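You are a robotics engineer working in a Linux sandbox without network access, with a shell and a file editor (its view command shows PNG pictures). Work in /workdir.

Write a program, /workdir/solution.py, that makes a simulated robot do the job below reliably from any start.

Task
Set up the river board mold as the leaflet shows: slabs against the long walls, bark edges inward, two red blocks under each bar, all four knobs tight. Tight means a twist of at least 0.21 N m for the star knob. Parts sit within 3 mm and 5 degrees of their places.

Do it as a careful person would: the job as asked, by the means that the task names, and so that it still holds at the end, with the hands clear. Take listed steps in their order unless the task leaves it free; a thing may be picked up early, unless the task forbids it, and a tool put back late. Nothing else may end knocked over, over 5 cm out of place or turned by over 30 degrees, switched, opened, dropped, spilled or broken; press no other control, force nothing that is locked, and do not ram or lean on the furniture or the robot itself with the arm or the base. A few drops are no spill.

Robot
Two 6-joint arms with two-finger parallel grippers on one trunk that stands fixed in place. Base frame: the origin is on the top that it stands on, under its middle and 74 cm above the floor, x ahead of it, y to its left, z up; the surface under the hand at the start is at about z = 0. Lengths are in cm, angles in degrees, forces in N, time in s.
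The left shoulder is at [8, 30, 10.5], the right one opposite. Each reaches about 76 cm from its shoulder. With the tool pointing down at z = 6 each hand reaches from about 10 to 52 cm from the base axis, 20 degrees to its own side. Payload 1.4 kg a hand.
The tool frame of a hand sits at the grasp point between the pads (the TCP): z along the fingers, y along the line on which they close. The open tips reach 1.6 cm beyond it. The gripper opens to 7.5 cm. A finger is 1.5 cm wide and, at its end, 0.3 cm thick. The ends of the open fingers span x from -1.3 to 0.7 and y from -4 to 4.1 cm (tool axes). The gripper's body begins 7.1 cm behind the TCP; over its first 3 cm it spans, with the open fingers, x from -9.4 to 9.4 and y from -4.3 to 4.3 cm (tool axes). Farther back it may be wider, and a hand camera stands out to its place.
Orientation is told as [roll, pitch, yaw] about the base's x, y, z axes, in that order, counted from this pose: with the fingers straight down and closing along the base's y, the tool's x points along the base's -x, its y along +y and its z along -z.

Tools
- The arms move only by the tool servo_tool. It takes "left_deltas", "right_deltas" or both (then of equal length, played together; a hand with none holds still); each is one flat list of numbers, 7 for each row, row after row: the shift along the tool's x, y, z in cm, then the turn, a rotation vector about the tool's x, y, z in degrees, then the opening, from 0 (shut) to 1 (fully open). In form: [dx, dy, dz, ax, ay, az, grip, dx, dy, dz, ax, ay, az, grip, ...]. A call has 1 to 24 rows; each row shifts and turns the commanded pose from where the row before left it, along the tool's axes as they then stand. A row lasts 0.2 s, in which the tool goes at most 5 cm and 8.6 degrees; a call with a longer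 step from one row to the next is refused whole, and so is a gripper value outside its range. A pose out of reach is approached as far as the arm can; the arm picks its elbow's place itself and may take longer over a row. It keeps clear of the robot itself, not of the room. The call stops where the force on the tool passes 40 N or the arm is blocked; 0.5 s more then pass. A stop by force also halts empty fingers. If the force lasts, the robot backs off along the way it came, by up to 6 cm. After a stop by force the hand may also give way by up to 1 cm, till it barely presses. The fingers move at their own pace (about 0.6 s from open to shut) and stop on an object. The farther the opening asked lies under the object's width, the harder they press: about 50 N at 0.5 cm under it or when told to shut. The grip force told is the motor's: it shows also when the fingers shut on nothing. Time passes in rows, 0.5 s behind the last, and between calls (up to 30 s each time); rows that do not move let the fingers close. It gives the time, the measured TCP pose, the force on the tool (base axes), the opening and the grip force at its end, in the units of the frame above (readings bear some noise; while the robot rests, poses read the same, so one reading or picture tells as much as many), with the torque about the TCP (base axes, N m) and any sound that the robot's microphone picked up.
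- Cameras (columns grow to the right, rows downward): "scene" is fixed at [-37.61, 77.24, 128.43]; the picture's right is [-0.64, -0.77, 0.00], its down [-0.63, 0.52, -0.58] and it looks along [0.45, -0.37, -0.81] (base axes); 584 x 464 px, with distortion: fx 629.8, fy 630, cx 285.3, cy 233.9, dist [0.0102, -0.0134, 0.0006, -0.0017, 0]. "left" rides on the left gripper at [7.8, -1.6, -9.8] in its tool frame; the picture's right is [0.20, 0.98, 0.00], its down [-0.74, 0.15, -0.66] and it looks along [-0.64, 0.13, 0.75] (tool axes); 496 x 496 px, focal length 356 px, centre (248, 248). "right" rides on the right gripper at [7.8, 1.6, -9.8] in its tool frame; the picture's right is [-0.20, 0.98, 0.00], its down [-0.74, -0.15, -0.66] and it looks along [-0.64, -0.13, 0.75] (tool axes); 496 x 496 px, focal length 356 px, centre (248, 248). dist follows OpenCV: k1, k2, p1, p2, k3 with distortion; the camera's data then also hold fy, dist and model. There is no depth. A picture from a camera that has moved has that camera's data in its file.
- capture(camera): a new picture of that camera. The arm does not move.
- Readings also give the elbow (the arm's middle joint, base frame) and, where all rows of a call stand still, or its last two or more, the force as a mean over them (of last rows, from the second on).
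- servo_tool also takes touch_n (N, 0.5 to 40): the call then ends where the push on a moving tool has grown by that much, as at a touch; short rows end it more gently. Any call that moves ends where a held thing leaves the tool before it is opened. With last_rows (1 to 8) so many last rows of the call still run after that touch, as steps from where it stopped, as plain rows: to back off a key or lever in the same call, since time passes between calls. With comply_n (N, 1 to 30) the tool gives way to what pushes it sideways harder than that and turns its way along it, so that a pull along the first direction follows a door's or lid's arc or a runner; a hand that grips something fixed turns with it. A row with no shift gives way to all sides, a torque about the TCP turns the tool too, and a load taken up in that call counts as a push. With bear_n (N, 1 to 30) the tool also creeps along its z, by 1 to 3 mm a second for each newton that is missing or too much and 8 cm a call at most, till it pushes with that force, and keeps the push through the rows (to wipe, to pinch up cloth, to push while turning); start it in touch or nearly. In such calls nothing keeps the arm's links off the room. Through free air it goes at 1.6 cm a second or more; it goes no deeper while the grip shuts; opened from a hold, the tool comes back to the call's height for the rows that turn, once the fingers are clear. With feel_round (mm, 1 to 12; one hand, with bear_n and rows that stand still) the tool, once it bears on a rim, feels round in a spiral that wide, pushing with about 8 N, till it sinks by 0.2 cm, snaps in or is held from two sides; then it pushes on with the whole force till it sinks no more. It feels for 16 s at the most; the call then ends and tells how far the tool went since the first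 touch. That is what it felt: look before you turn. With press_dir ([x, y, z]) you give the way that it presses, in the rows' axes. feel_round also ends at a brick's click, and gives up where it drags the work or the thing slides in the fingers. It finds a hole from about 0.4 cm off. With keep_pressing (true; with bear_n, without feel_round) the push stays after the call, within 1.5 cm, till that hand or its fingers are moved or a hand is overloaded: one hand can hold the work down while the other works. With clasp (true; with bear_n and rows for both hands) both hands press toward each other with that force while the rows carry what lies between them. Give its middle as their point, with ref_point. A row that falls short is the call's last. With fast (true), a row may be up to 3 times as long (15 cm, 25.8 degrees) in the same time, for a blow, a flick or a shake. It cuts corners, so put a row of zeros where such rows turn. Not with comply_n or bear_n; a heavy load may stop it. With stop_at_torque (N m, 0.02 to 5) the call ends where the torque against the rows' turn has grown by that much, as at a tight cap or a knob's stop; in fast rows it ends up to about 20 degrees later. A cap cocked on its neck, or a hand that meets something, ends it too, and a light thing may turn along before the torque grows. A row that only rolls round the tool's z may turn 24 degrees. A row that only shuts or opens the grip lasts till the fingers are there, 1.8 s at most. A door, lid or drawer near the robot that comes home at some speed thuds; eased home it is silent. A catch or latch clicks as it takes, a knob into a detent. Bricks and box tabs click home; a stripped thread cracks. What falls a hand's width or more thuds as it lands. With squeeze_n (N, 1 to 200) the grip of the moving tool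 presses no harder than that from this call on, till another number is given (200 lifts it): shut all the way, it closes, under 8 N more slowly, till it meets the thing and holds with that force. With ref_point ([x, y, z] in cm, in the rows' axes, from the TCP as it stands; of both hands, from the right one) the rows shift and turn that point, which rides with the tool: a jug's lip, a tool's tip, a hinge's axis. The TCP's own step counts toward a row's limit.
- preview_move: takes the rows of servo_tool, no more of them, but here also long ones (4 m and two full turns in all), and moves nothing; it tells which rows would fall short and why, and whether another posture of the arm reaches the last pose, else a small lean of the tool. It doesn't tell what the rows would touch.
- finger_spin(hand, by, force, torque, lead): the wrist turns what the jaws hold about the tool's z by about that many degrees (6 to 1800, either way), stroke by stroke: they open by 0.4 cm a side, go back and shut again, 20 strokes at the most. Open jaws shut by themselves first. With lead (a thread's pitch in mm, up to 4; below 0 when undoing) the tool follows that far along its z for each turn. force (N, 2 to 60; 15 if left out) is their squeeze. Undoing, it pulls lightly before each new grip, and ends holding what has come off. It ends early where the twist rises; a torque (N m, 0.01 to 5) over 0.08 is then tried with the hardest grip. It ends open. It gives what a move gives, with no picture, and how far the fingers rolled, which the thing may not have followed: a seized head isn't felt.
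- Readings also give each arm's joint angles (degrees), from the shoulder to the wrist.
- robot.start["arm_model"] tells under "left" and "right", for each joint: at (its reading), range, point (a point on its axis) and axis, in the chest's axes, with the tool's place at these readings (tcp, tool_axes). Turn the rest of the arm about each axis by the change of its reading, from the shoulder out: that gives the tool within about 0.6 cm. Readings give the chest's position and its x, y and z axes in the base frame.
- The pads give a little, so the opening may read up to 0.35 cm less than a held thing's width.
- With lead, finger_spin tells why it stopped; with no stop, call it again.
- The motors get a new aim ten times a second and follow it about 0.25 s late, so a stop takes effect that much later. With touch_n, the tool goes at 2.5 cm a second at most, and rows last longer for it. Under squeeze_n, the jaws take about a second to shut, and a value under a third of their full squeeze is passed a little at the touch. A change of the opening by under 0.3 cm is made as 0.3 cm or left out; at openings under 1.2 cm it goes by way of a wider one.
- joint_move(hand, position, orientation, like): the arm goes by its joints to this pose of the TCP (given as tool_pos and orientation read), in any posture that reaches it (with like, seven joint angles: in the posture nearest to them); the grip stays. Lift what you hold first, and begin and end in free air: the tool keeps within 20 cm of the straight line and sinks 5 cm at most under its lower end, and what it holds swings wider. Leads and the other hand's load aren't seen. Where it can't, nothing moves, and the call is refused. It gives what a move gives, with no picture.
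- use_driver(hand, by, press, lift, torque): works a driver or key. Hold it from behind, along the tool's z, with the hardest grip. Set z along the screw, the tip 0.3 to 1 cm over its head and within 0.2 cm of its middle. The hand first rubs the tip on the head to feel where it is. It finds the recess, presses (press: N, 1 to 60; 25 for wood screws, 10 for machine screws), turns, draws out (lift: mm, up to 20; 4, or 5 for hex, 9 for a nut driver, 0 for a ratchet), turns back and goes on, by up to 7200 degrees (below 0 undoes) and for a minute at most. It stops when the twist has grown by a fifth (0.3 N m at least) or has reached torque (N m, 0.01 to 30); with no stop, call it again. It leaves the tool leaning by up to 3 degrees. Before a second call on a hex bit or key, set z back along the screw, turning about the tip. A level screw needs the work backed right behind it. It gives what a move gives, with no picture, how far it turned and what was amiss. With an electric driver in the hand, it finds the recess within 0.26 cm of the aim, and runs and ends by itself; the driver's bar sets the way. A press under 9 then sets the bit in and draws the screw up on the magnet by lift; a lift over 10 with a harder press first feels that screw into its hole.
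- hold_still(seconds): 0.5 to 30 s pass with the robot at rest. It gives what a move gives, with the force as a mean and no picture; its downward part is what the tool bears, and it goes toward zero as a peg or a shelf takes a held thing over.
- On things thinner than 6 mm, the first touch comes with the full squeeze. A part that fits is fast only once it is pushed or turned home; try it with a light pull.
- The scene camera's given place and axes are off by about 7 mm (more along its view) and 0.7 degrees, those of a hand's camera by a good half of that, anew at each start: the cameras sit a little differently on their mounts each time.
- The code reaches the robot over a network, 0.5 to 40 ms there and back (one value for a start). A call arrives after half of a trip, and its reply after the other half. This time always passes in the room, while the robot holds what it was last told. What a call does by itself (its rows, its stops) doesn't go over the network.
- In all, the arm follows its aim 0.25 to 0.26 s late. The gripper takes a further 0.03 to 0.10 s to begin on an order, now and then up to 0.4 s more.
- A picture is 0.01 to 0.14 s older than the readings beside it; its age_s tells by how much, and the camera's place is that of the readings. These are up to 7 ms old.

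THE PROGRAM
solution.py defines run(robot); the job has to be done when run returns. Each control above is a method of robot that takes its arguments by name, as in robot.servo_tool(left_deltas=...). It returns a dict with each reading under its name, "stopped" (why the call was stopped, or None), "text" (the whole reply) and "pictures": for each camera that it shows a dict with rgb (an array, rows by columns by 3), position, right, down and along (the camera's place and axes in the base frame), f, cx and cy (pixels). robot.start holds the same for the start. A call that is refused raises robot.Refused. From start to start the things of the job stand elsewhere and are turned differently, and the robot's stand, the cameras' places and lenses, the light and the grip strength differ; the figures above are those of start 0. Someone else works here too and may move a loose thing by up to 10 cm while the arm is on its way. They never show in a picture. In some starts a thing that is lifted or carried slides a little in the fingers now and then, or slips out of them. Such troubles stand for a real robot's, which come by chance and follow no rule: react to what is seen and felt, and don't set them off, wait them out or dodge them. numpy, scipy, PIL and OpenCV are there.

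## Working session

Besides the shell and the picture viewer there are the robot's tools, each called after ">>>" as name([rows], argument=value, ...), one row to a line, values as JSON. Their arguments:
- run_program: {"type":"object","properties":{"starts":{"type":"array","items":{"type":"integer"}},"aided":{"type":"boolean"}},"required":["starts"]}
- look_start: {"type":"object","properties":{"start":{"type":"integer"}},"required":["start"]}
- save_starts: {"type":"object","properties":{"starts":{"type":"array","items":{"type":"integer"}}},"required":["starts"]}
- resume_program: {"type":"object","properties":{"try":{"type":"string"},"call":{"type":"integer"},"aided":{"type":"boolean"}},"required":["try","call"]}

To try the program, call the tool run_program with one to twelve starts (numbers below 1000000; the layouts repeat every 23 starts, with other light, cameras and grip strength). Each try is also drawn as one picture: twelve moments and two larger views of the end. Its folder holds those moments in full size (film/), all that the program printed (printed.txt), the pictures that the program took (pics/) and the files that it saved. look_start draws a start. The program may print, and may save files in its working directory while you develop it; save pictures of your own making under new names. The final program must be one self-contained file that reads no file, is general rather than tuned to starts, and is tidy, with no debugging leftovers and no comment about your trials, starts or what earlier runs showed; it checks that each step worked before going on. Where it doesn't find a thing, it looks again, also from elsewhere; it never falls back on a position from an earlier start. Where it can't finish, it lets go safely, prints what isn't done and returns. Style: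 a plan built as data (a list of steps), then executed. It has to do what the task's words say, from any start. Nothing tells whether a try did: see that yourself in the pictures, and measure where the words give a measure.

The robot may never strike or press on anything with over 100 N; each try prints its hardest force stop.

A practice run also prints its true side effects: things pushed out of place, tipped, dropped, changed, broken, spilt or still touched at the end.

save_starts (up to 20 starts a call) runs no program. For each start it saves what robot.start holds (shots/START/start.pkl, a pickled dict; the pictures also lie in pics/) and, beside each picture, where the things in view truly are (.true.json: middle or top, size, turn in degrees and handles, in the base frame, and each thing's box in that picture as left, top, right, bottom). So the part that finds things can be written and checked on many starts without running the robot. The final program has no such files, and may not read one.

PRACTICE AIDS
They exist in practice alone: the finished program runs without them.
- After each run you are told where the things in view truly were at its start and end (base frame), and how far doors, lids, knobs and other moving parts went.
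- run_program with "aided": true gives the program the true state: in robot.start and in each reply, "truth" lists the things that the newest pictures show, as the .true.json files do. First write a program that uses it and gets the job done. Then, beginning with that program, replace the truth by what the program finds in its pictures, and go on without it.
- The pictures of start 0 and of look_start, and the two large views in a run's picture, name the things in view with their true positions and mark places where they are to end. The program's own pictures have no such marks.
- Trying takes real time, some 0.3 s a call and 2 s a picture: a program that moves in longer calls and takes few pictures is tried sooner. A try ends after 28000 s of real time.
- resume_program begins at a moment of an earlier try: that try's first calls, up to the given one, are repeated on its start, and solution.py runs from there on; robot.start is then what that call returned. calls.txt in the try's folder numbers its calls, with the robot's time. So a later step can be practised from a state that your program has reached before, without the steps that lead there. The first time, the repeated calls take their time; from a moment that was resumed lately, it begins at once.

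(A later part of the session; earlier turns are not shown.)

>>> run_program(starts=[0], aided=true)

```text
start 0: the program ran to its end; ended at 3 s after 11 calls; force stops 0; side effects: none; picture: runs/004_start0/film.png
truly, at the start (base frame, cm): mold base middle [34.3, 31.3, 3.8], turned -9.0 degrees; long white wall middle [40.1, 49.8, 1.5], turned -1.0 degrees; yellow end wall middle [12.4, 55.2, 1.5], turned -136.0 degrees; clamp bar middle [40.6, 63.4, 0.5], turned -98.0 degrees; long white wall middle [38.4, 56.7, 1.5], turned 0.0 degrees; yellow end wall middle [41.0, 72.5, 1.5], turned -83.0 degrees; clamp bar middle [37.0, -4.3, 0.5], turned 91.0 degrees; dark walnut slab middle [42.8, 12.7, 0.9], turned -178.0 degrees; pale maple slab middle [34.6, 2.2, 0.9], turned -179.0 degrees; red block middle [11.8, 1.2, 0.6], turned -50.0 degrees; red block middle [19.7, -2.1, 0.6], turned 27.0 degrees; red block middle [37.9, -14.1, 0.6], turned -108.0 degrees; red block middle [49.2, -5.6, 0.6], turned -107.0 degrees; star knob middle [24.9, 76.4, 1.0], turned 14.0 degrees; star knob middle [25.9, 71.1, 1.0], turned 168.0 degrees; star knob middle [24.4, -15.7, 1.0], turned -61.0 degrees
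truly, at the end (base frame, cm): mold base middle [34.3, 31.3, 3.8], turned -9.0 degrees; long white wall middle [40.1, 49.8, 1.5], turned -1.0 degrees; yellow end wall middle [12.4, 55.2, 1.5], turned -136.0 degrees; clamp bar middle [40.6, 63.4, 0.5], turned -98.0 degrees; long white wall middle [38.4, 56.7, 1.5], turned 0.0 degrees; yellow end wall middle [41.0, 72.5, 1.5], turned -83.0 degrees; clamp bar middle [37.0, -4.3, 0.5], turned 91.0 degrees; dark walnut slab middle [42.8, 12.7, 0.9], turned -178.0 degrees; pale maple slab middle [34.6, 2.2, 0.9], turned -179.0 degrees; red block middle [11.8, 1.2, 0.6], turned -50.0 degrees; red block middle [19.7, -2.1, 0.6], turned 27.0 degrees; red block middle [37.9, -14.1, 0.6], turned -108.0 degrees; red block middle [49.2, -5.6, 0.6], turned -107.0 degrees; star knob middle [24.9, 76.4, 1.0], turned 14.0 degrees; star knob middle [25.9, 71.1, 1.0], turned 168.0 degrees; star knob middle [24.4, -15.7, 1.0], turned -61.0 degrees
_grip_width: 7.5
right_grasp_force: 0.0
right_joint angles: [0.4, 25.3, 0.0, 73.8, 81.9, 89.5, 0.6]
right_elbow: [19.3, -29.91, 34.41]
left joints allow a turn about the tool's z of: [120.0, -120.0]
chest position: [-0.01, 0.01, 10.48]
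chest axes: [[1.0, 0.0, 0.0], [0.0, 1.0, 0.0], [0.0, 0.0, 1.0]]
{'stopped': None, 'text': 'every row is in reach', 'every row is in reach': '', 'truth': [{'name': 'mold base', 'centre': [34.3, 31.3, 3.8], 'size': [30.0, 20.0, 7.6], 'yaw': -9.0, 'tilt': 0, 'foot_top_z': [0.0, 7.6]}, {'name': 'long white wall', 'centre': [40.1, 49.8, 1.5], 'size': [27.0, 2.6, 3.0], 'yaw': -1.0, 'tilt': 0, 'foot_top_z': [0.0, 3.0]}, {'name': 'yellow end wall', 'centre': [12.4, 55.2, 1.5], 'size': [1.2, 12.6, 3.0], 'yaw': -136.0, 'tilt': 0, 'foot_top_z': [0.0, 3.0]}, {'name': 'clamp bar', 'centre': [40.6, 63.4, 0.5], 'size': [2.2, 17.0, 1.0], 'yaw': -98.0, 'tilt': 0, 'foot_top_z': [0.0, 1.0]}, {'name': 'long white wall', 'centre': [38.4, 56.7, 1.5], 'size': [27.0, 2.6, 3.0], 'yaw': 0.0, 'tilt': 0, 'foot_top_z': [0.0, 3.0]}, {'name': 'yellow end wall', 'centre': [41.0, 72.5, 1.5], 'size': [1.2, 12.6, 3.0], 'yaw': -83.0, 'tilt': 0, 'foot_top_z': [0.0, 3.0]}, {'name': 'clamp bar', 'centre': [37.0, -4.3, 0.5], 'size': [2.2, 17.0, 1.0], 'yaw': 91.0, 'tilt': 0, 'foot_top_z': [0.0, 1.0]}, {'name': 'dark walnut slab', 'centre': [42.8, 12.7, 0.9], 'size': [21.4, 4.2, 1.8], 'yaw': -178.0, 'tilt': 0, 'foot_top_z': [0.0, 1.8]}, {'name': 'pale maple slab', 'centre': [34.6, 2.2, 0.9], 'size': [21.4, 4.3, 1.8], 'yaw': -179.0, 'tilt': 0, 'foot_top_z': [0.0, 1.8]}, {'name': 'red block', 'centre': [11.8, 1.2, 0.6], 'size': [2.4, 2.4, 1.2], 'yaw': -50.0, 'tilt': 0, 'foot_top_z': [0.0, 1.2]}, {'name': 'red block', 'centre': [19.7, -2.1, 0.6], 'size': [2.4, 2.4, 1.2], 'yaw': 27.0, 'tilt': 0, 'foot_top_z': [0.0, 1.2]}, {'name': 'red block', 'centre': [37.9, -14.1, 0.6], 'size': [2.4, 2.4, 1.2], 'yaw': -108.0, 'tilt': 0, 'foot_top_z': [0.0, 1.2]}, {'name': 'red block', 'centre': [49.2, -5.6, 0.6], 'size': [2.4, 2.4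, 1.2], 'yaw': -107.0, 'tilt': 0, 'foot_top_z': [0.0, 1.2]}, {'name': 'star knob', 'centre': [24.9, 76.4, 1.0], 'size': [3.1, 3.1, 1.9], 'yaw': 14.0, 'tilt': 0, 'foot_top_z': [0.0, 1.9]}, {'name': 'star knob', 'centre': [25.9, 71.1, 1.0], 'size': [3.1, 3.1, 1.9], 'yaw': 168.0, 'tilt': 0, 'foot_top_z': [0.0, 1.9]}, {'name': 'star knob', 'centre': [24.4, -15.7, 1.0], 'size': [3.1, 3.1, 1.9], 'yaw': -61.0, 'tilt': 0, 'foot_top_z': [0.0, 1.9]}], 'pictures': {}}
```

```bash
cd /workdir; ls runs/004_start0 runs/004_start0/*/ | head -60; cat runs/004_start0/calls.txt; grep -v '^right\|chest' runs/004_start0/printed.txt | cut -c1-400 | head -120
```

```text
runs/004_start0:
calls.txt
film
film.png
pics
printed.txt
solution.py

runs/004_start0/film/:
00_0s.png
01_0s.png
02_0s.png
03_0s.png
04_0s.png
05_0s.png
06_3s.png
07_3s.png
08_3s.png
09_3s.png
10_3s.png
11_3s.png

runs/004_start0/pics/:
000_left.json
000_left.png
000_right.json
000_right.png
000_scene.json
000_scene.png
1 1.2 s servo_tool
2 2.1 s servo_tool
3 3.1 s servo_tool
4 3.1 s preview_move
['Refused', 'start']
refused it found no way there; nothing moved
refused it found no way there; nothing moved
refused it found no way there; nothing moved
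refused it found no way there; nothing moved
refused it found no way there; nothing moved
refused it found no way there; nothing moved
refused it found no way there; nothing moved
time_s: 1.2
left_tool_pos: [39.67, 29.48, 12.84]
left_orientation: [-0.6, 0.4, 0.0]
left_ft_force: [0.8, -0.7, 0.1]
left_mean force: [-0.06, -0.07, -0.18]
left_ft_torque: [-0.02, 0.01, 0.05]
left_grip_width: 7.5
left_grasp_force: 0.1
left_joint angles: [0.5, 24.9, 0.0, 73.4, 82.1, 89.4, 0.5]
left_elbow: [19.09, 29.89, 34.38]
left joints allow a turn about the tool's z of: [120.0, -120.0]
time_s: 2.1
left_tool_pos: [39.67, 29.48, 12.84]
left_orientation: [-0.6, 0.4, 0.0]
left_ft_force: [-0.2, 0.2, -0.3]
left_mean force: [-0.08, -0.11, 0.24]
left_ft_torque: [-0.01, -0.01, 0.01]
left_grip_width: 7.5
left_grasp_force: 0.2
left_joint angles: [0.5, 24.9, 0.0, 73.4, 82.1, 89.4, 0.5]
left_elbow: [19.09, 29.89, 34.38]
left joints allow a turn about the tool's z of: [120.0, -120.0]
time_s: 3.1
left_tool_pos: [39.72, 29.44, 10.99]
left_orientation: [-0.6, 0.5, -0.1]
left_ft_force: [1.7, -0.8, 1.7]
left_ft_torque: [0.01, 0.06, 0.01]
left_grip_width: 7.5
left_grasp_force: 0.0
left_joint angles: [0.6, 24.9, 0.0, 77.6, 78.0, 89.4, 0.5]
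left_elbow: [19.09, 29.89, 34.38]
left joints allow a turn about the tool's z of: [120.0, -120.0]
{'stopped': None, 'text': 'every row is in reach', 'every row is in reach': '', 'truth': [{'name': 'mold base', 'centre': [34.3, 31.3, 3.8], 'size': [30.0, 20.0, 7.6], 'yaw': -9.0, 'tilt': 0, 'foot_top_z': [0.0, 7.6]}, {'name': 'long white wall', 'centre': [40.1, 49.8, 1.5], 'size': [27.0, 2.6, 3.0], 'yaw': -1.0, 'tilt': 0, 'foot_top_z': [0.0, 3.0]}, {'name': 'yellow end wall', 'centre': [12.4, 55
```

```bash
cd /workdir; cat > kin.py <<'EOF'
import numpy as np
from scipy.spatial.transform import Rotation as Rot
R0=np.diag([-1.,1,-1])
def rpy(o): return Rot.from_euler('xyz',o,degrees=True).as_matrix()@R0
def to_rpy(R): return Rot.from_matrix(R@R0).as_euler('xyz',degrees=True)
def rv(v):
    a=np.linalg.norm(v)
    if a<1e-12: return np.eye(3)
    k=v/a; K=np.array([[0,-k[2],k[1]],[k[2],0,-k[0]],[-k[1],k[0],0]])
    return np.eye(3)+np.sin(a)*K+(1-np.cos(a))*K@K
def logR(R): return Rot.from_matrix(R).as_rotvec()
IDX=[0,1,3,4,5,6]
class Kin:
    def __init__(s,start,hand):
        m=start['arm_model'][hand]
        c=np.array(start['chest position'])
        s.q0=np.radians(np.array(m['at'])[IDX]); s.lim=np.radians(np.array(m['range'])[IDX])
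        s.pt=np.array(m['point'])[IDX]+c; s.ax=np.array(m['axis'])[IDX]; s.ax/=np.linalg.norm(s.ax,axis=1)[:,None]
        s.tcp=np.array(m['tcp'])+c; s.R=Rot.from_matrix(np.array(m['tool_axes']).T).as_matrix()
    def fk(s,q,full=False):
        R=np.eye(3);t=np.zeros(3);P=[];A=[]
        for i in range(6):
            P.append(R@s.pt[i]+t);A.append(R@s.ax[i])
            Ri=rv(s.ax[i]*(q[i]-s.q0[i]))
            t=R@(s.pt[i]-Ri@s.pt[i])+t;R=R@Ri
        p=R@s.tcp+t
        if full: return p,R@s.R,np.array(P),np.array(A)
        return p,R@s.R
    def ik(s,p,R,q=None):
        if q is None:
            q=s.q0.copy(); b=s.pt[0]
            q[0]=np.arctan2(p[1]-b[1],p[0]-b[0])*s.ax[0][2]
        q=q.copy()
        for it in range(60):
            pp,RR,P,A=s.fk(q,True)
            e=np.r_[p-pp,20*logR(R@RR.T)]
            if np.linalg.norm(e)<1e-3: break
            J=np.vstack([np.cross(A,pp-P).T,20*A.T])
            d=np.linalg.solve(J.T@J+0.5*np.eye(6),J.T@e)
            q+=d*min(1,0.4/np.abs(d).max())
        q[5]=(q[5]+np.pi)%(2*np.pi)-np.pi
        margin=np.degrees(np.minimum(q-s.lim[:,0],s.lim[:,1]-q).min())
        return q,(margin if np.linalg.norm(e)<0.05 else -99)
EOF
python3 -c "
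from kin import *
import pickle
d=pickle.load(open('shots/0/start.pkl','rb'))
k=Kin(d,'left')
print(k.fk(k.q0))
for pitch in [0,-10,-20,-30,10]:
  print('pitch',pitch)
  for z in [1,3,6,9,12,15,18,21,25,30,35]:
    print(z,' '.join('%4d'%k.ik(np.array([6+r,30,z]),rpy([0,pitch,0]))[1] for r in range(10,70,4)))
print(list(range(10,70,4)))
"
```

```text
(array([39.64, 29.52, 12.82]), array([[-9.99970322e-01,  2.12634466e-04, -7.70124917e-03],
       [ 2.87327174e-04,  9.99952923e-01, -9.69897081e-03],
       [ 7.69882428e-03, -9.70089575e-03, -9.99923307e-01]]))
pitch 0
1   24   31   39   39   38   35   31   26   19    7  -99  -99  -99  -99  -99
3   28   32   34   34   33   31   27   22   15    0  -99  -99  -99  -99  -99
6   20   24   26   27   26   24   21   16    8  -99  -99  -99  -99  -99  -99
9   12   17   19   20   20   18   14    9    0  -99  -99  -99  -99  -99  -99
12    6   10   12   13   13   11    7    2  -10  -99  -99  -99  -99  -99  -99
15    0    3    5    6    6    4    0   -6  -99  -99  -99  -99  -99  -99  -99
18   -6   -2    0    0    0   -2   -7  -19  -99  -99  -99  -99  -99  -99  -99
21  -12   -9   -7   -7   -8  -11  -17  -99  -99  -99  -99  -99  -99  -99  -99
25  -21  -18  -17  -17  -19  -25  -99  -99  -99  -99  -99  -99  -99  -99  -99
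30  -32  -31  -31  -33  -99  -99  -99  -99  -99  -99  -99  -99  -99  -99  -99
35  -49  -52  -99  -99  -99  -99  -99  -99  -99  -99  -99  -99  -99  -99  -99
pitch -10
1   19   25   31   39   48   47   44   41   36   29   17  -99  -99  -99  -99
3   23   28   35   42   43   42   40   37   32   24   10  -99  -99  -99  -99
6   22   28   33   35   36   35   34   30   25   18  -99  -99  -99  -99  -99
9   15   21   26   28   29   29   27   24   19   10  -99  -99  -99  -99  -99
12    9   15   19   21   22   22   20   17   11   -1  -99  -99  -99  -99  -99
15    3    8   12   14   15   15   13    9    2  -99  -99  -99  -99  -99  -99
18   -1    2    6    8    9    8    6    1  -10  -99  -99  -99  -99  -99  -99
21   -7   -3    0    1    1    0   -1   -8  -99  -99  -99  -99  -99  -99  -99
25  -15  -12   -9   -8   -8  -10  -16  -99  -99  -99  -99  -99  -99  -99  -99
30  -26  -24  -22  -22  -25  -99  -99  -99  -99  -99  -99  -99  -99  -99  -99
35  -42  -41  -46  -99  -99  -99  -99  -99  -99  -99  -99  -99  -99  -99  -99
pitch -20
1   15   18   24   30   38   46   56   55   52   47   40   29  -99  -99  -99
3   19   22   27   34   41   49   53   51   47   43   36   23  -99  -99  -99
6   23   29   33   39   46   47   46   44   41   36   29  -99  -99  -99  -99
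9   17   25   32   36   39   40   40   38   35   30   21  -99  -99  -99  -99
12   12   19   25   29   32   33   33   31   28   22   11  -99  -99  -99  -99
15    7   14   19   23   25   26   26   24   21   14  -99  -99  -99  -99  -99
18    2    8   13   16   18   19   19   17   12    3  -99  -99  -99  -99  -99
21   -2    2    6   10   12   12   11    9    3  -99  -99  -99  -99  -99  -99
25  -10   -5   -1    1    2    2    0   -4  -99  -99  -99  -99  -99  -99  -99
30  -20  -16  -13  -11  -11  -13  -99  -99  -99  -99  -99  -99  -99  -99  -99
35  -33  -31  -29  -32  -99  -99  -99  -99  -99  -99  -99  -99  -99  -99  -99
pitch -30
1   11   12   16   21   28   36   45   54   65   64   59   52   42  -99  -99
3   16   17   20   25   32   39   48   57   63   60   55   48   37  -99  -99
6   21   24   27   31   37   44   52   59   57   54   49   42   25  -99  -99
9   19   29   33   38   43   50   52   52   50   47   42   35  -99  -99  -99
12   15   24   31   37   42   44   45   45   44   40   35   26  -99  -99  -99
15   11   19   25   31   35   37   39   38   37   33   27  -99  -99  -99  -99
18    6   14   20   25   28   31   32   31   30   26   18  -99  -99  -99  -99
21    2    8   14   19   22   24   25   24   22   17  -99  -99  -99  -99  -99
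25   -3    1    6   10   13   15   15   14   10  -99  -99  -99  -99  -99  -99
30  -13   -8   -3    0    1    1    0   -4  -99  -99  -99  -99  -99  -99  -99
35  -24  -20  -17  -15  -15  -21  -99  -99  -99  -99  -99  -99  -99  -99  -99
pitch 10
1   29   32   32   30   27   23   18   11    0  -99  -99  -99  -99  -99  -99
3   25   27   27   26   23   19   14    7   -6  -99  -99  -99  -99  -99  -99
6   17   19   20   19   17   13    8    0  -99  -99  -99  -99  -99  -99  -99
9    9   12   13   12   10    7    1   -6  -99  -99  -99  -99  -99  -99  -99
12    2    5    6    5    3    0   -5  -16  -99  -99  -99  -99  -99  -99  -99
15   -3   -1    0   -1   -2   -6  -13  -99  -99  -99  -99  -99  -99  -99  -99
18  -10   -8   -7   -7  -10  -14  -23  -99  -99  -99  -99  -99  -99  -99  -99
21  -16  -14  -14  -15  -17  -23  -99  -99  -99  -99  -99  -99  -99  -99  -99
25  -25  -24  -24  -26  -30  -99  -99  -99  -99  -99  -99  -99  -99  -99  -99
30  -38  -37  -39  -46  -99  -99  -99  -99  -99  -99  -99  -99  -99  -99  -99
35  -55  -64  -99  -99  -99  -99  -99  -99  -99  -99  -99  -99  -99  -99  -99
[10, 14, 18, 22, 26, 30, 34, 38, 42, 46, 50, 54, 58, 62, 66]
```

```bash
cd /workdir; cat > solution.py <<'EOF'
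import numpy as np, pickle, time
from PIL import Image
def run(robot):
    i=0
    for pos,ori in [([36,30,25],[0,-35,0]),([46,40,27],[0,-35,0]),([46,32,27],[0,-35,0]),([46,24,27],[0,-35,0]),([46,40,16],[0,-35,0]),([46,32,16],[0,-35,0]), ([46,24,16],[0,-35,0])]:
        try:
            r=robot.joint_move(hand='left',position=pos,orientation=ori)
            print(r['time_s'],r['left_tool_pos'],r['left_orientation'],r['stopped'])
        except robot.Refused as e:
            print('refused',e); continue
        r=robot.capture(camera='left')
        if i==0: print(r['text'][:200], r.keys())
        Image.fromarray(r['pictures']['left']['rgb']).save(f'leaf{i}.png'); i+=1
EOF
```

```text
(no output)
```

>>> run_program(starts=[0])

```text
start 0: the program ran to its end; ended at 8 s after 14 calls; force stops 0; side effects: none; picture: runs/005_start0/film.png
truly, at the start (base frame, cm): mold base middle [34.3, 31.3, 3.8], turned -9.0 degrees; long white wall middle [40.1, 49.8, 1.5], turned -1.0 degrees; yellow end wall middle [12.4, 55.2, 1.5], turned -136.0 degrees; clamp bar middle [40.6, 63.4, 0.5], turned -98.0 degrees; long white wall middle [38.4, 56.7, 1.5], turned 0.0 degrees; yellow end wall middle [41.0, 72.5, 1.5], turned -83.0 degrees; clamp bar middle [37.0, -4.3, 0.5], turned 91.0 degrees; dark walnut slab middle [42.8, 12.7, 0.9], turned -178.0 degrees; pale maple slab middle [34.6, 2.2, 0.9], turned -179.0 degrees; red block middle [11.8, 1.2, 0.6], turned -50.0 degrees; red block middle [19.7, -2.1, 0.6], turned 27.0 degrees; red block middle [37.9, -14.1, 0.6], turned -108.0 degrees; red block middle [49.2, -5.6, 0.6], turned -107.0 degrees; star knob middle [24.9, 76.4, 1.0], turned 14.0 degrees; star knob middle [25.9, 71.1, 1.0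], turned 168.0 degrees; star knob middle [24.4, -15.7, 1.0], turned -61.0 degrees
truly, at the end (base frame, cm): mold base middle [34.3, 31.3, 3.8], turned -9.0 degrees; long white wall middle [40.1, 49.8, 1.5], turned -1.0 degrees; yellow end wall middle [12.4, 55.2, 1.5], turned -136.0 degrees; clamp bar middle [40.6, 63.4, 0.5], turned -98.0 degrees; long white wall middle [38.4, 56.7, 1.5], turned 0.0 degrees; yellow end wall middle [41.0, 72.5, 1.5], turned -83.0 degrees; clamp bar middle [37.0, -4.3, 0.5], turned 91.0 degrees; dark walnut slab middle [42.8, 12.7, 0.9], turned -178.0 degrees; pale maple slab middle [34.6, 2.2, 0.9], turned -179.0 degrees; red block middle [11.8, 1.2, 0.6], turned -50.0 degrees; red block middle [19.7, -2.1, 0.6], turned 27.0 degrees; red block middle [37.9, -14.1, 0.6], turned -108.0 degrees; red block middle [49.2, -5.6, 0.6], turned -107.0 degrees; star knob middle [24.9, 76.4, 1.0], turned 14.0 degrees; star knob middle [25.9, 71.1, 1.0], turned 168.0 degrees; star knob middle [24.4, -15.7, 1.0], turned -61.0 degrees
1.2 [36.04, 29.91, 25.09] [-0.1, -34.8, 0.2] None
taken dict_keys(['stopped', 'text', 'taken', 'pictures'])
2.5 [45.93, 39.91, 27.19] [0.3, -35.3, 0.2] None
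3.6 [46.06, 32.14, 26.68] [-0.3, -34.1, 0.0] None
4.7 [45.94, 24.11, 26.79] [-0.2, -34.5, 0.0] None
6.0 [46.27, 39.98, 15.8] [0.2, -34.2, 0.2] None
7.1 [46.05, 32.13, 15.78] [-0.3, -34.1, -0.1] None
8.2 [45.95, 24.15, 15.8] [-0.2, -34.4, -0.1] None
```

```bash
cd /workdir; ls runs/005_start0 runs/005_start0/pics; ls *.png; python3 -c "
from PIL import Image
import glob
fs=sorted(glob.glob('runs/005_start0/leaf*.png') or glob.glob('leaf*.png'))
W=Image.new('RGB',(496*3,496*2))
for i,f in enumerate(fs[1:]): W.paste(Image.open(f).rotate(180),(496*(i%3),496*(i//3)))
W.save('view/leaf.png')
"
```

```text
runs/005_start0:
calls.txt
film
film.png
leaf0.png
leaf1.png
leaf2.png
leaf3.png
leaf4.png
leaf5.png
leaf6.png
pics
printed.txt
solution.py

runs/005_start0/pics:
000_left.json
000_left.png
000_right.json
000_right.png
000_scene.json
000_scene.png
002_left.json
002_left.png
004_left.json
004_left.png
006_left.json
006_left.png
008_left.json
008_left.png
011_left.json
011_left.png
013_left.json
013_left.png
015_left.json
015_left.pngls: cannot access '*.png': No such file or directory
```

View /workdir/view/leaf.png

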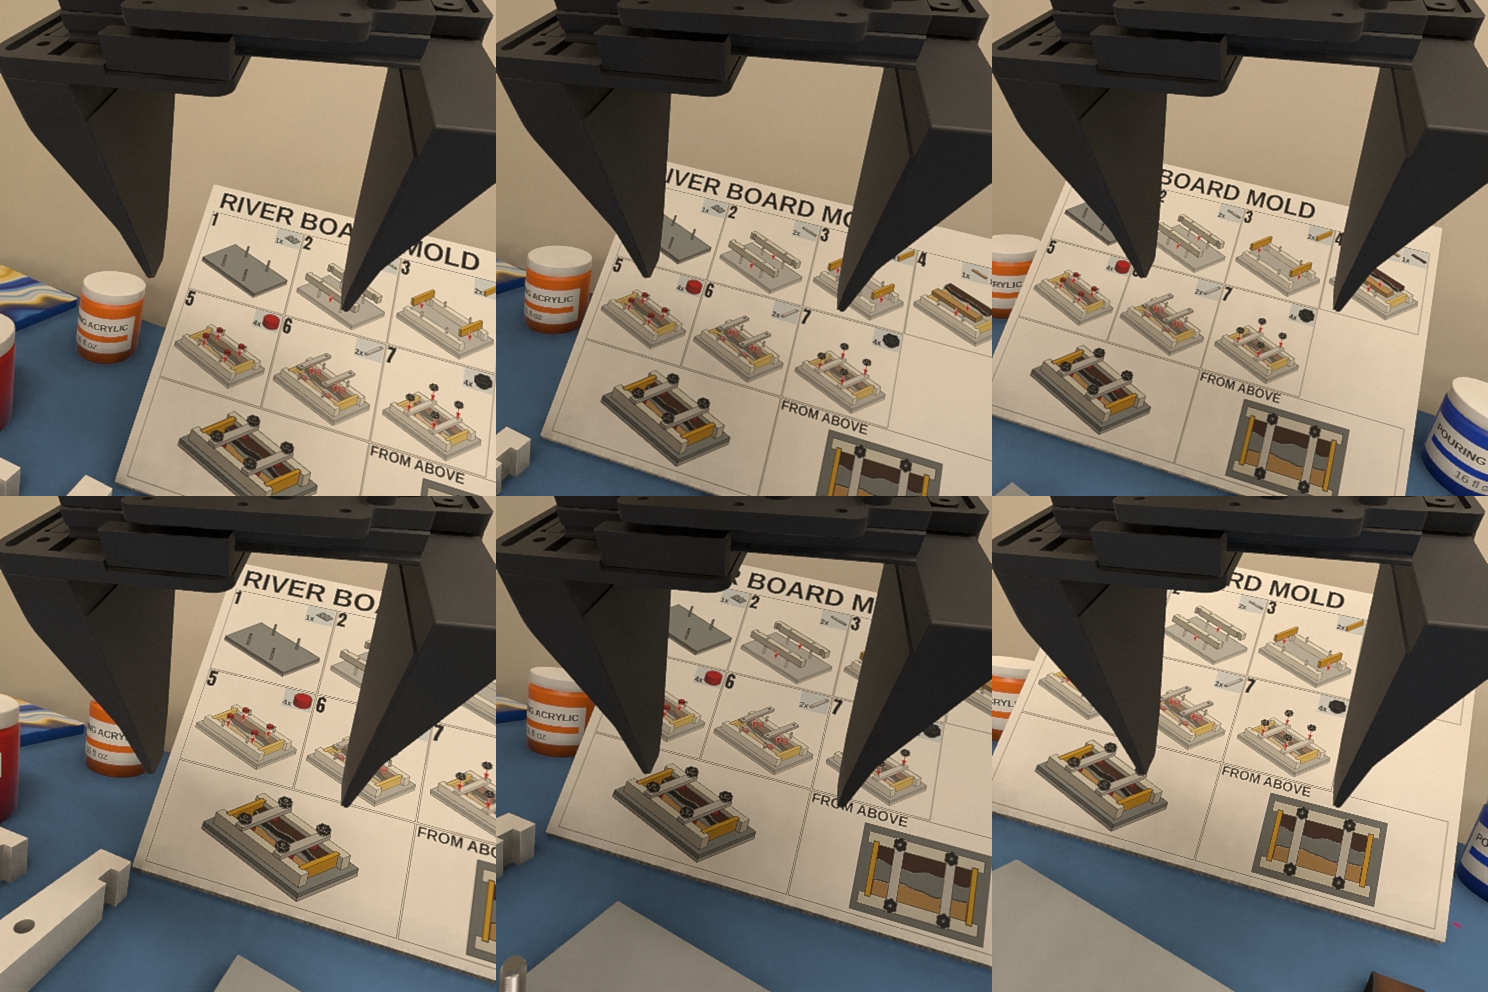

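```bash
cd /workdir; cat > tri.py <<'EOF'
import json,numpy as np
def cam(f):
    c=json.load(open(f)); return {k:(np.array(v) if isinstance(v,list) else v) for k,v in c.items()}
def ray(c,u,v):
    d=c['along']+c['right']*(u-c['cx'])/c['f']+c['down']*(v-c['cy'])/c['f']; return d/np.linalg.norm(d)
def tri(obs):
    A=0;b=0
    for c,u,v in obs:
        d=ray(c,u,v);M=np.eye(3)-np.outer(d,d);A=A+M;b=b+M@c['position']
    return np.linalg.solve(A,b)
EOF
python3 -c "
from tri import *
C=[cam(f'runs/005_start0/pics/{n:03d}_left.json') for n in (4,6,8,11,13,15)]
def o(x,y):
    i=x//496+3*(y//496); return C[i],495-x%496,495-y%496
print(tri([o(116,482),o(541,436),o(134,866),o(547,833)]))
print(tri([o(214,185),o(1070,186)]))
print(tri([o(906,465),o(1327,431),o(949,857),o(1349,825)]))
print(tri([o(279,239),o(708,209),o(1,1)][:2]))
print(tri([o(390,353),o(806,315),o(1228,291),o(438,734),o(836,709),o(1252,683)]))
"
```

```text
[58.7579341  50.71900923  1.33190498]
[71.02560538 47.80340886 25.90898275]
[63.44187849 16.27980396  5.01603098]
[72.68397253 40.41790055 22.85812972]
[67.07692041 27.35269194 15.24330288]
```

```bash
cd /workdir; cat > solution.py <<'EOF'
import numpy as np, pickle, time
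from PIL import Image
def run(robot):
    i=0
    for pos,ori in [([50,36,22],[0,-50,0]),([63,36,22],[0,-55,0]),([63,27,22],[0,-55,0]),([62,17,22],[0,-55,0]),([59,43,16],[0,-45,0]),([60,35,16],[0,-45,0]), ([60,26,16],[0,-45,0]), ([56,36,9],[0,-30,0]), ([56,18,9],[0,-30,0])]:
        try:
            r=robot.joint_move(hand='left',position=pos,orientation=ori)
        except robot.Refused as e:
            print('refused',e); continue
        r=robot.capture(camera='left')
        Image.fromarray(r['pictures']['left']['rgb']).save(f'leaf{i}.png'); i+=1
EOF
```

```text
(no output)
```

>>> run_program(starts=[0])

```text
start 0: the program ran to its end; ended at 10 s after 18 calls; force stops 0; side effects: none; picture: runs/006_start0/film.png
truly, at the start (base frame, cm): mold base middle [34.3, 31.3, 3.8], turned -9.0 degrees; long white wall middle [40.1, 49.8, 1.5], turned -1.0 degrees; yellow end wall middle [12.4, 55.2, 1.5], turned -136.0 degrees; clamp bar middle [40.6, 63.4, 0.5], turned -98.0 degrees; long white wall middle [38.4, 56.7, 1.5], turned 0.0 degrees; yellow end wall middle [41.0, 72.5, 1.5], turned -83.0 degrees; clamp bar middle [37.0, -4.3, 0.5], turned 91.0 degrees; dark walnut slab middle [42.8, 12.7, 0.9], turned -178.0 degrees; pale maple slab middle [34.6, 2.2, 0.9], turned -179.0 degrees; red block middle [11.8, 1.2, 0.6], turned -50.0 degrees; red block middle [19.7, -2.1, 0.6], turned 27.0 degrees; red block middle [37.9, -14.1, 0.6], turned -108.0 degrees; red block middle [49.2, -5.6, 0.6], turned -107.0 degrees; star knob middle [24.9, 76.4, 1.0], turned 14.0 degrees; star knob middle [25.9, 71.1, 1.0], turned 168.0 degrees; star knob middle [24.4, -15.7, 1.0], turned -61.0 degrees
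truly, at the end (base frame, cm): mold base middle [34.3, 31.3, 3.8], turned -9.0 degrees; long white wall middle [40.1, 49.8, 1.5], turned -1.0 degrees; yellow end wall middle [12.4, 55.2, 1.5], turned -136.0 degrees; clamp bar middle [40.6, 63.4, 0.5], turned -98.0 degrees; long white wall middle [38.4, 56.7, 1.5], turned 0.0 degrees; yellow end wall middle [41.0, 72.5, 1.5], turned -83.0 degrees; clamp bar middle [37.0, -4.3, 0.5], turned 91.0 degrees; dark walnut slab middle [42.8, 12.7, 0.9], turned -178.0 degrees; pale maple slab middle [34.6, 2.2, 0.9], turned -179.0 degrees; red block middle [11.8, 1.2, 0.6], turned -50.0 degrees; red block middle [19.7, -2.1, 0.6], turned 27.0 degrees; red block middle [37.9, -14.1, 0.6], turned -108.0 degrees; red block middle [49.2, -5.6, 0.6], turned -107.0 degrees; star knob middle [24.9, 76.4, 1.0], turned 14.0 degrees; star knob middle [25.9, 71.1, 1.0], turned 168.0 degrees; star knob middle [24.4, -15.7, 1.0], turned -61.0 degrees
```

```bash
cd /workdir; python3 -c "
from PIL import Image
import glob
fs=sorted(glob.glob('runs/006_start0/leaf*.png'))
W=Image.new('RGB',(500*4,660*2))
for i,f in enumerate(fs[1:]): W.paste(Image.open(f).rotate(180).crop((110,130,386,496)).resize((500,660),Image.LANCZOS),(500*(i%4),660*(i//4)))
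W.save('view/leaf.png')
"
```

```text
(no output)
```

View /workdir/view/leaf.png

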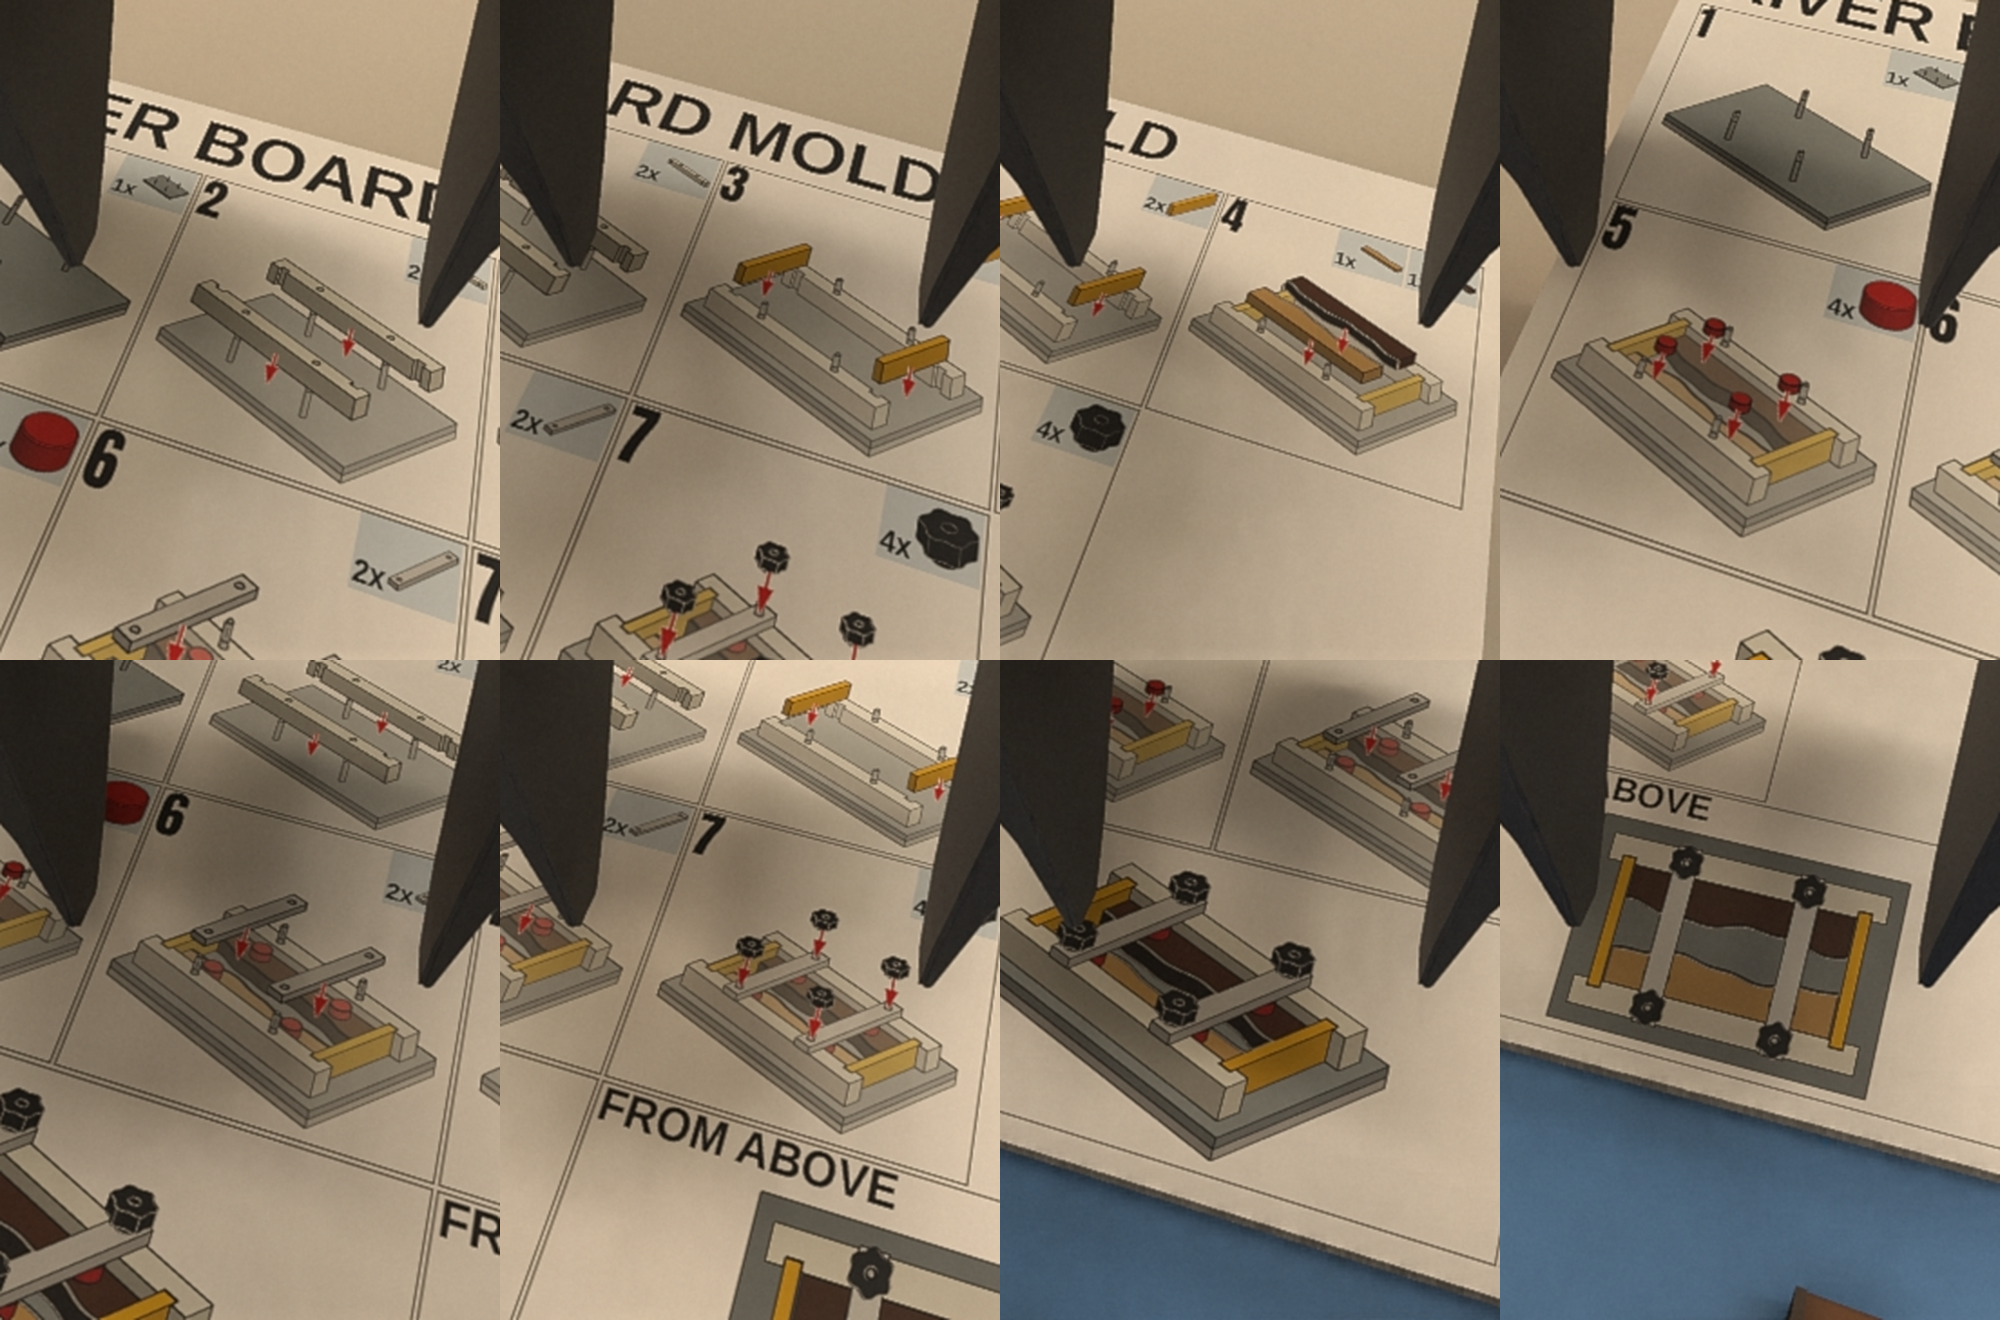

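View /workdir/runs/006_start0/film.png

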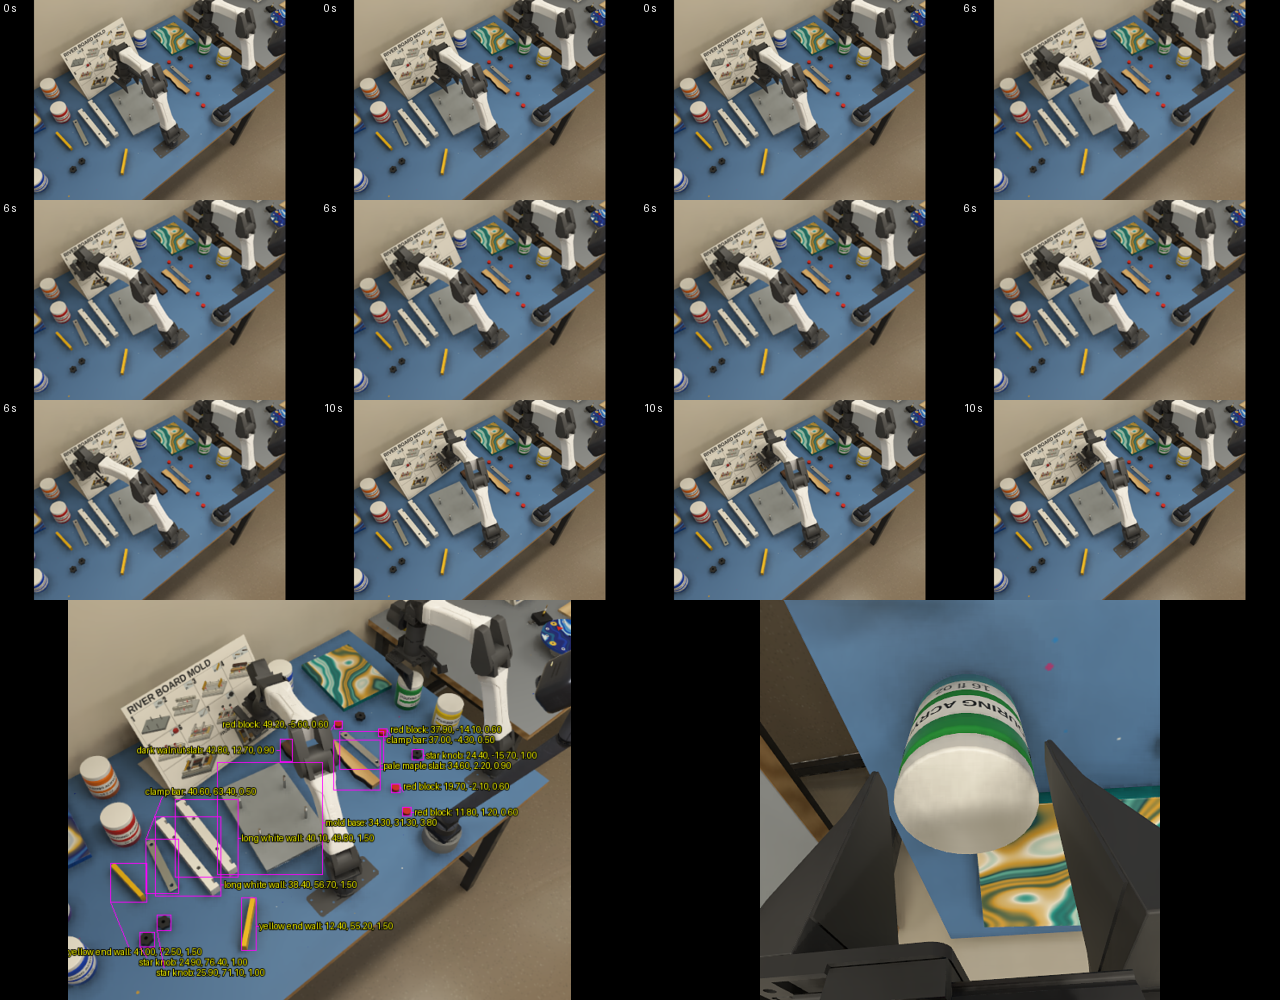

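```bash
cd /workdir; cat > solution.py <<'EOF'
import numpy as np, pickle, time
from kin import *
def run(robot):
    log=[]
    K={h:Kin(robot.start,h) for h in ('left','right')}
    def shot(h,pos,ori):
        q,m=K[h].ik(np.array(pos,float),rpy(ori))
        if m<2: print('skip',h,pos,ori,round(m)); return
        try: r=robot.joint_move(hand=h,position=[float(x) for x in pos],orientation=[float(x) for x in ori])
        except robot.Refused as e: print('refused',pos,ori,e); return
        if r['stopped']: print(pos,ori,r['stopped'])
        r=robot.hold_still(seconds=0.5)
        c=robot.capture(camera=h)
        r={k:v for k,v in r.items() if k not in('text','truth')}
        log.append(dict(hand=h,cmd=(pos,ori),r=r,pic=c['pictures'][h],truth=c.get('truth')))
    for pos,ori in [([34,31,14],[0,0,0]),([26,31,14],[0,0,0]),([20,31,14],[0,0,0]),([26,24,14],[0,0,30]),([26,38,14],[0,0,-30]),
                    ([32,24,14],[0,0,60]),([34,24,14],[0,0,90]),([34,38,14],[0,0,-90]),([32,38,14],[0,0,-60]),([40,38,12],[0,0,-90]),([40,24,12],[0,0,90]),
                    ([30,31,20],[0,-15,0]),([28,31,11],[0,8,0]),([30,31,14],[15,0,0]),([30,31,14],[-15,0,0]),([24,31,14],[0,0,90]),([24,31,14],[0,0,-90]),
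                    ([26,42,14],[0,0,0]),([30,53,12],[0,0,0]),([36,53,7],[0,0,0]),([38,52,10],[0,0,90]),([34,60,9],[0,0,0]),([34,64,9],[0,-10,90]),([22,70,9],[0,0,60]),([24,72,5],[0,-10,76]),([12,52,10],[0,0,90]),
                    ([26,42,14],[0,0,0]),([34,12,12],[0,0,0]),([32,6,10],[0,0,0]),([38,10,10],[0,0,-90]),([34,-2,6],[0,0,-90]),([20,1,6],[0,0,-60]),([30,14,14],[0,0,0])]:
        shot('left',pos,ori)
    for pos,ori in [([38,-22,14],[0,0,0]),([34,-14,12],[0,0,30]),([32,-4,10],[0,0,0]),([36,-6,10],[0,0,90]),([24,-14,6],[0,0,40]),([24,-6,12],[0,0,90]),([44,-12,6],[0,0,30]),([30,2,10],[0,0,40])]:
        shot('right',pos,ori)
    c=robot.capture(camera='scene')
    pickle.dump(dict(log=log,start={k:v for k,v in robot.start.items()},scene=c['pictures']['scene']),open('log.pkl','wb'))
EOF
```

```text
(no output)
```

>>> run_program(starts=[0], aided=true)

```text
start 0: the program crashed; ended at 0 s after 0 calls; force stops 0; side effects: none; picture: runs/007_start0/film.png
truly, at the start (base frame, cm): mold base middle [34.3, 31.3, 3.8], turned -9.0 degrees; long white wall middle [40.1, 49.8, 1.5], turned -1.0 degrees; yellow end wall middle [12.4, 55.2, 1.5], turned -136.0 degrees; clamp bar middle [40.6, 63.4, 0.5], turned -98.0 degrees; long white wall middle [38.4, 56.7, 1.5], turned 0.0 degrees; yellow end wall middle [41.0, 72.5, 1.5], turned -83.0 degrees; clamp bar middle [37.0, -4.3, 0.5], turned 91.0 degrees; dark walnut slab middle [42.8, 12.7, 0.9], turned -178.0 degrees; pale maple slab middle [34.6, 2.2, 0.9], turned -179.0 degrees; red block middle [11.8, 1.2, 0.6], turned -50.0 degrees; red block middle [19.7, -2.1, 0.6], turned 27.0 degrees; red block middle [37.9, -14.1, 0.6], turned -108.0 degrees; red block middle [49.2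, -5.6, 0.6], turned -107.0 degrees; star knob middle [24.9, 76.4, 1.0], turned 14.0 degrees; star knob middle [25.9, 71.1, 1.0], turned 168.0 degrees; star knob middle [24.4, -15.7, 1.0], turned -61.0 degrees
truly, at the end (base frame, cm): mold base middle [34.3, 31.3, 3.8], turned -9.0 degrees; long white wall middle [40.1, 49.8, 1.5], turned -1.0 degrees; yellow end wall middle [12.4, 55.2, 1.5], turned -136.0 degrees; clamp bar middle [40.6, 63.4, 0.5], turned -98.0 degrees; long white wall middle [38.4, 56.7, 1.5], turned 0.0 degrees; yellow end wall middle [41.0, 72.5, 1.5], turned -83.0 degrees; clamp bar middle [37.0, -4.3, 0.5], turned 91.0 degrees; dark walnut slab middle [42.8, 12.7, 0.9], turned -178.0 degrees; pale maple slab middle [34.6, 2.2, 0.9], turned -179.0 degrees; red block middle [11.8, 1.2, 0.6], turned -50.0 degrees; red block middle [19.7, -2.1, 0.6], turned 27.0 degrees; red block middle [37.9, -14.1, 0.6], turned -108.0 degrees; red block middle [49.2, -5.6, 0.6], turned -107.0 degrees; star knob middle [24.9, 76.4, 1.0], turned 14.0 degrees; star knob middle [25.9, 71.1, 1.0], turned 168.0 degrees; star knob middle [24.4, -15.7, 1.0], turned -61.0 degrees
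Traceback (most recent call last):
  File "solution.py", line 2, in <module>
    from kin import *
ModuleNotFoundError: No module named 'kin'
```

```bash
cd /workdir; cat > sheet.py <<'EOF'
from PIL import Image, ImageDraw
import numpy as np
def sheet(ims,f,cols=5,size=400,labels=None):
    rows=(len(ims)+cols-1)//cols
    h=int(size*ims[0].shape[0]/ims[0].shape[1])
    W=Image.new('RGB',(size*cols,h*rows))
    for i,im in enumerate(ims):
        I=Image.fromarray(np.ascontiguousarray(im)).resize((size,h),Image.LANCZOS)
        ImageDraw.Draw(I).text((3,3),str(labels[i] if labels else i),fill=(255,255,0))
        W.paste(I,(size*(i%cols),h*(i//cols)))
    W.save(f)
EOF
python3 -c "
import pickle
from sheet import sheet
L=pickle.load(open('runs/007_start0/log.pkl','rb'))['log']
sheet([l['pic']['rgb'] for l in L],'view/a.png',cols=8,size=250)
"
```

```text
Traceback (most recent call last):
  File "<string>", line 4, in <module>
    L=pickle.load(open('runs/007_start0/log.pkl','rb'))['log']
                  ~~~~^^^^^^^^^^^^^^^^^^^^^^^^^^^^^^^^
FileNotFoundError: [Errno 2] No such file or directory: 'runs/007_start0/log.pkl'
```

View /workdir/view/a.png

```text
The path /workdir/view/a.png does not exist. Please provide a valid path.
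```

```bash
cd /workdir; grep -v '^from kin' solution.py > collect.py; cat kin.py collect.py > solution.py
```

```text
(no output)
```

>>> run_program(starts=[0], aided=true)

```text
start 0: the program ran to its end; ended at 87 s after 119 calls; force stops 0; side effects: none; picture: runs/008_start0/film.png
truly, at the start (base frame, cm): mold base middle [34.3, 31.3, 3.8], turned -9.0 degrees; long white wall middle [40.1, 49.8, 1.5], turned -1.0 degrees; yellow end wall middle [12.4, 55.2, 1.5], turned -136.0 degrees; clamp bar middle [40.6, 63.4, 0.5], turned -98.0 degrees; long white wall middle [38.4, 56.7, 1.5], turned 0.0 degrees; yellow end wall middle [41.0, 72.5, 1.5], turned -83.0 degrees; clamp bar middle [37.0, -4.3, 0.5], turned 91.0 degrees; dark walnut slab middle [42.8, 12.7, 0.9], turned -178.0 degrees; pale maple slab middle [34.6, 2.2, 0.9], turned -179.0 degrees; red block middle [11.8, 1.2, 0.6], turned -50.0 degrees; red block middle [19.7, -2.1, 0.6], turned 27.0 degrees; red block middle [37.9, -14.1, 0.6], turned -108.0 degrees; red block middle [49.2, -5.6, 0.6], turned -107.0 degrees; star knob middle [24.9, 76.4, 1.0], turned 14.0 degrees; star knob middle [25.9, 71.1, 1.0], turned 168.0 degrees; star knob middle [24.4, -15.7, 1.0], turned -61.0 degrees
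truly, at the end (base frame, cm): mold base middle [34.3, 31.3, 3.8], turned -9.0 degrees; long white wall middle [40.1, 49.8, 1.5], turned -1.0 degrees; yellow end wall middle [12.4, 55.2, 1.5], turned -136.0 degrees; clamp bar middle [40.6, 63.4, 0.5], turned -98.0 degrees; long white wall middle [38.4, 56.7, 1.5], turned 0.0 degrees; yellow end wall middle [41.0, 72.5, 1.5], turned -83.0 degrees; clamp bar middle [37.0, -4.3, 0.5], turned 91.0 degrees; dark walnut slab middle [42.8, 12.7, 0.9], turned -178.0 degrees; pale maple slab middle [34.6, 2.2, 0.9], turned -179.0 degrees; red block middle [11.8, 1.2, 0.6], turned -50.0 degrees; red block middle [19.7, -2.1, 0.6], turned 27.0 degrees; red block middle [37.9, -14.1, 0.6], turned -108.0 degrees; red block middle [49.2, -5.6, 0.6], turned -107.0 degrees; star knob middle [24.9, 76.4, 1.0], turned 14.0 degrees; star knob middle [25.9, 71.1, 1.0], turned 168.0 degrees; star knob middle [24.4, -15.7, 1.0], turned -61.0 degrees
skip left [22, 70, 9] [0, 0, 60] -4
refused [30, 2, 10] [0, 0, 40] it found no way there; nothing moved
```

```bash
cd /workdir; python3 -c "
import pickle
from sheet import sheet
L=pickle.load(open('runs/008_start0/log.pkl','rb'))['log']
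sheet([l['pic']['rgb'] for l in L],'view/a.png',cols=8,size=250)
"
```

```text
(no output)
```

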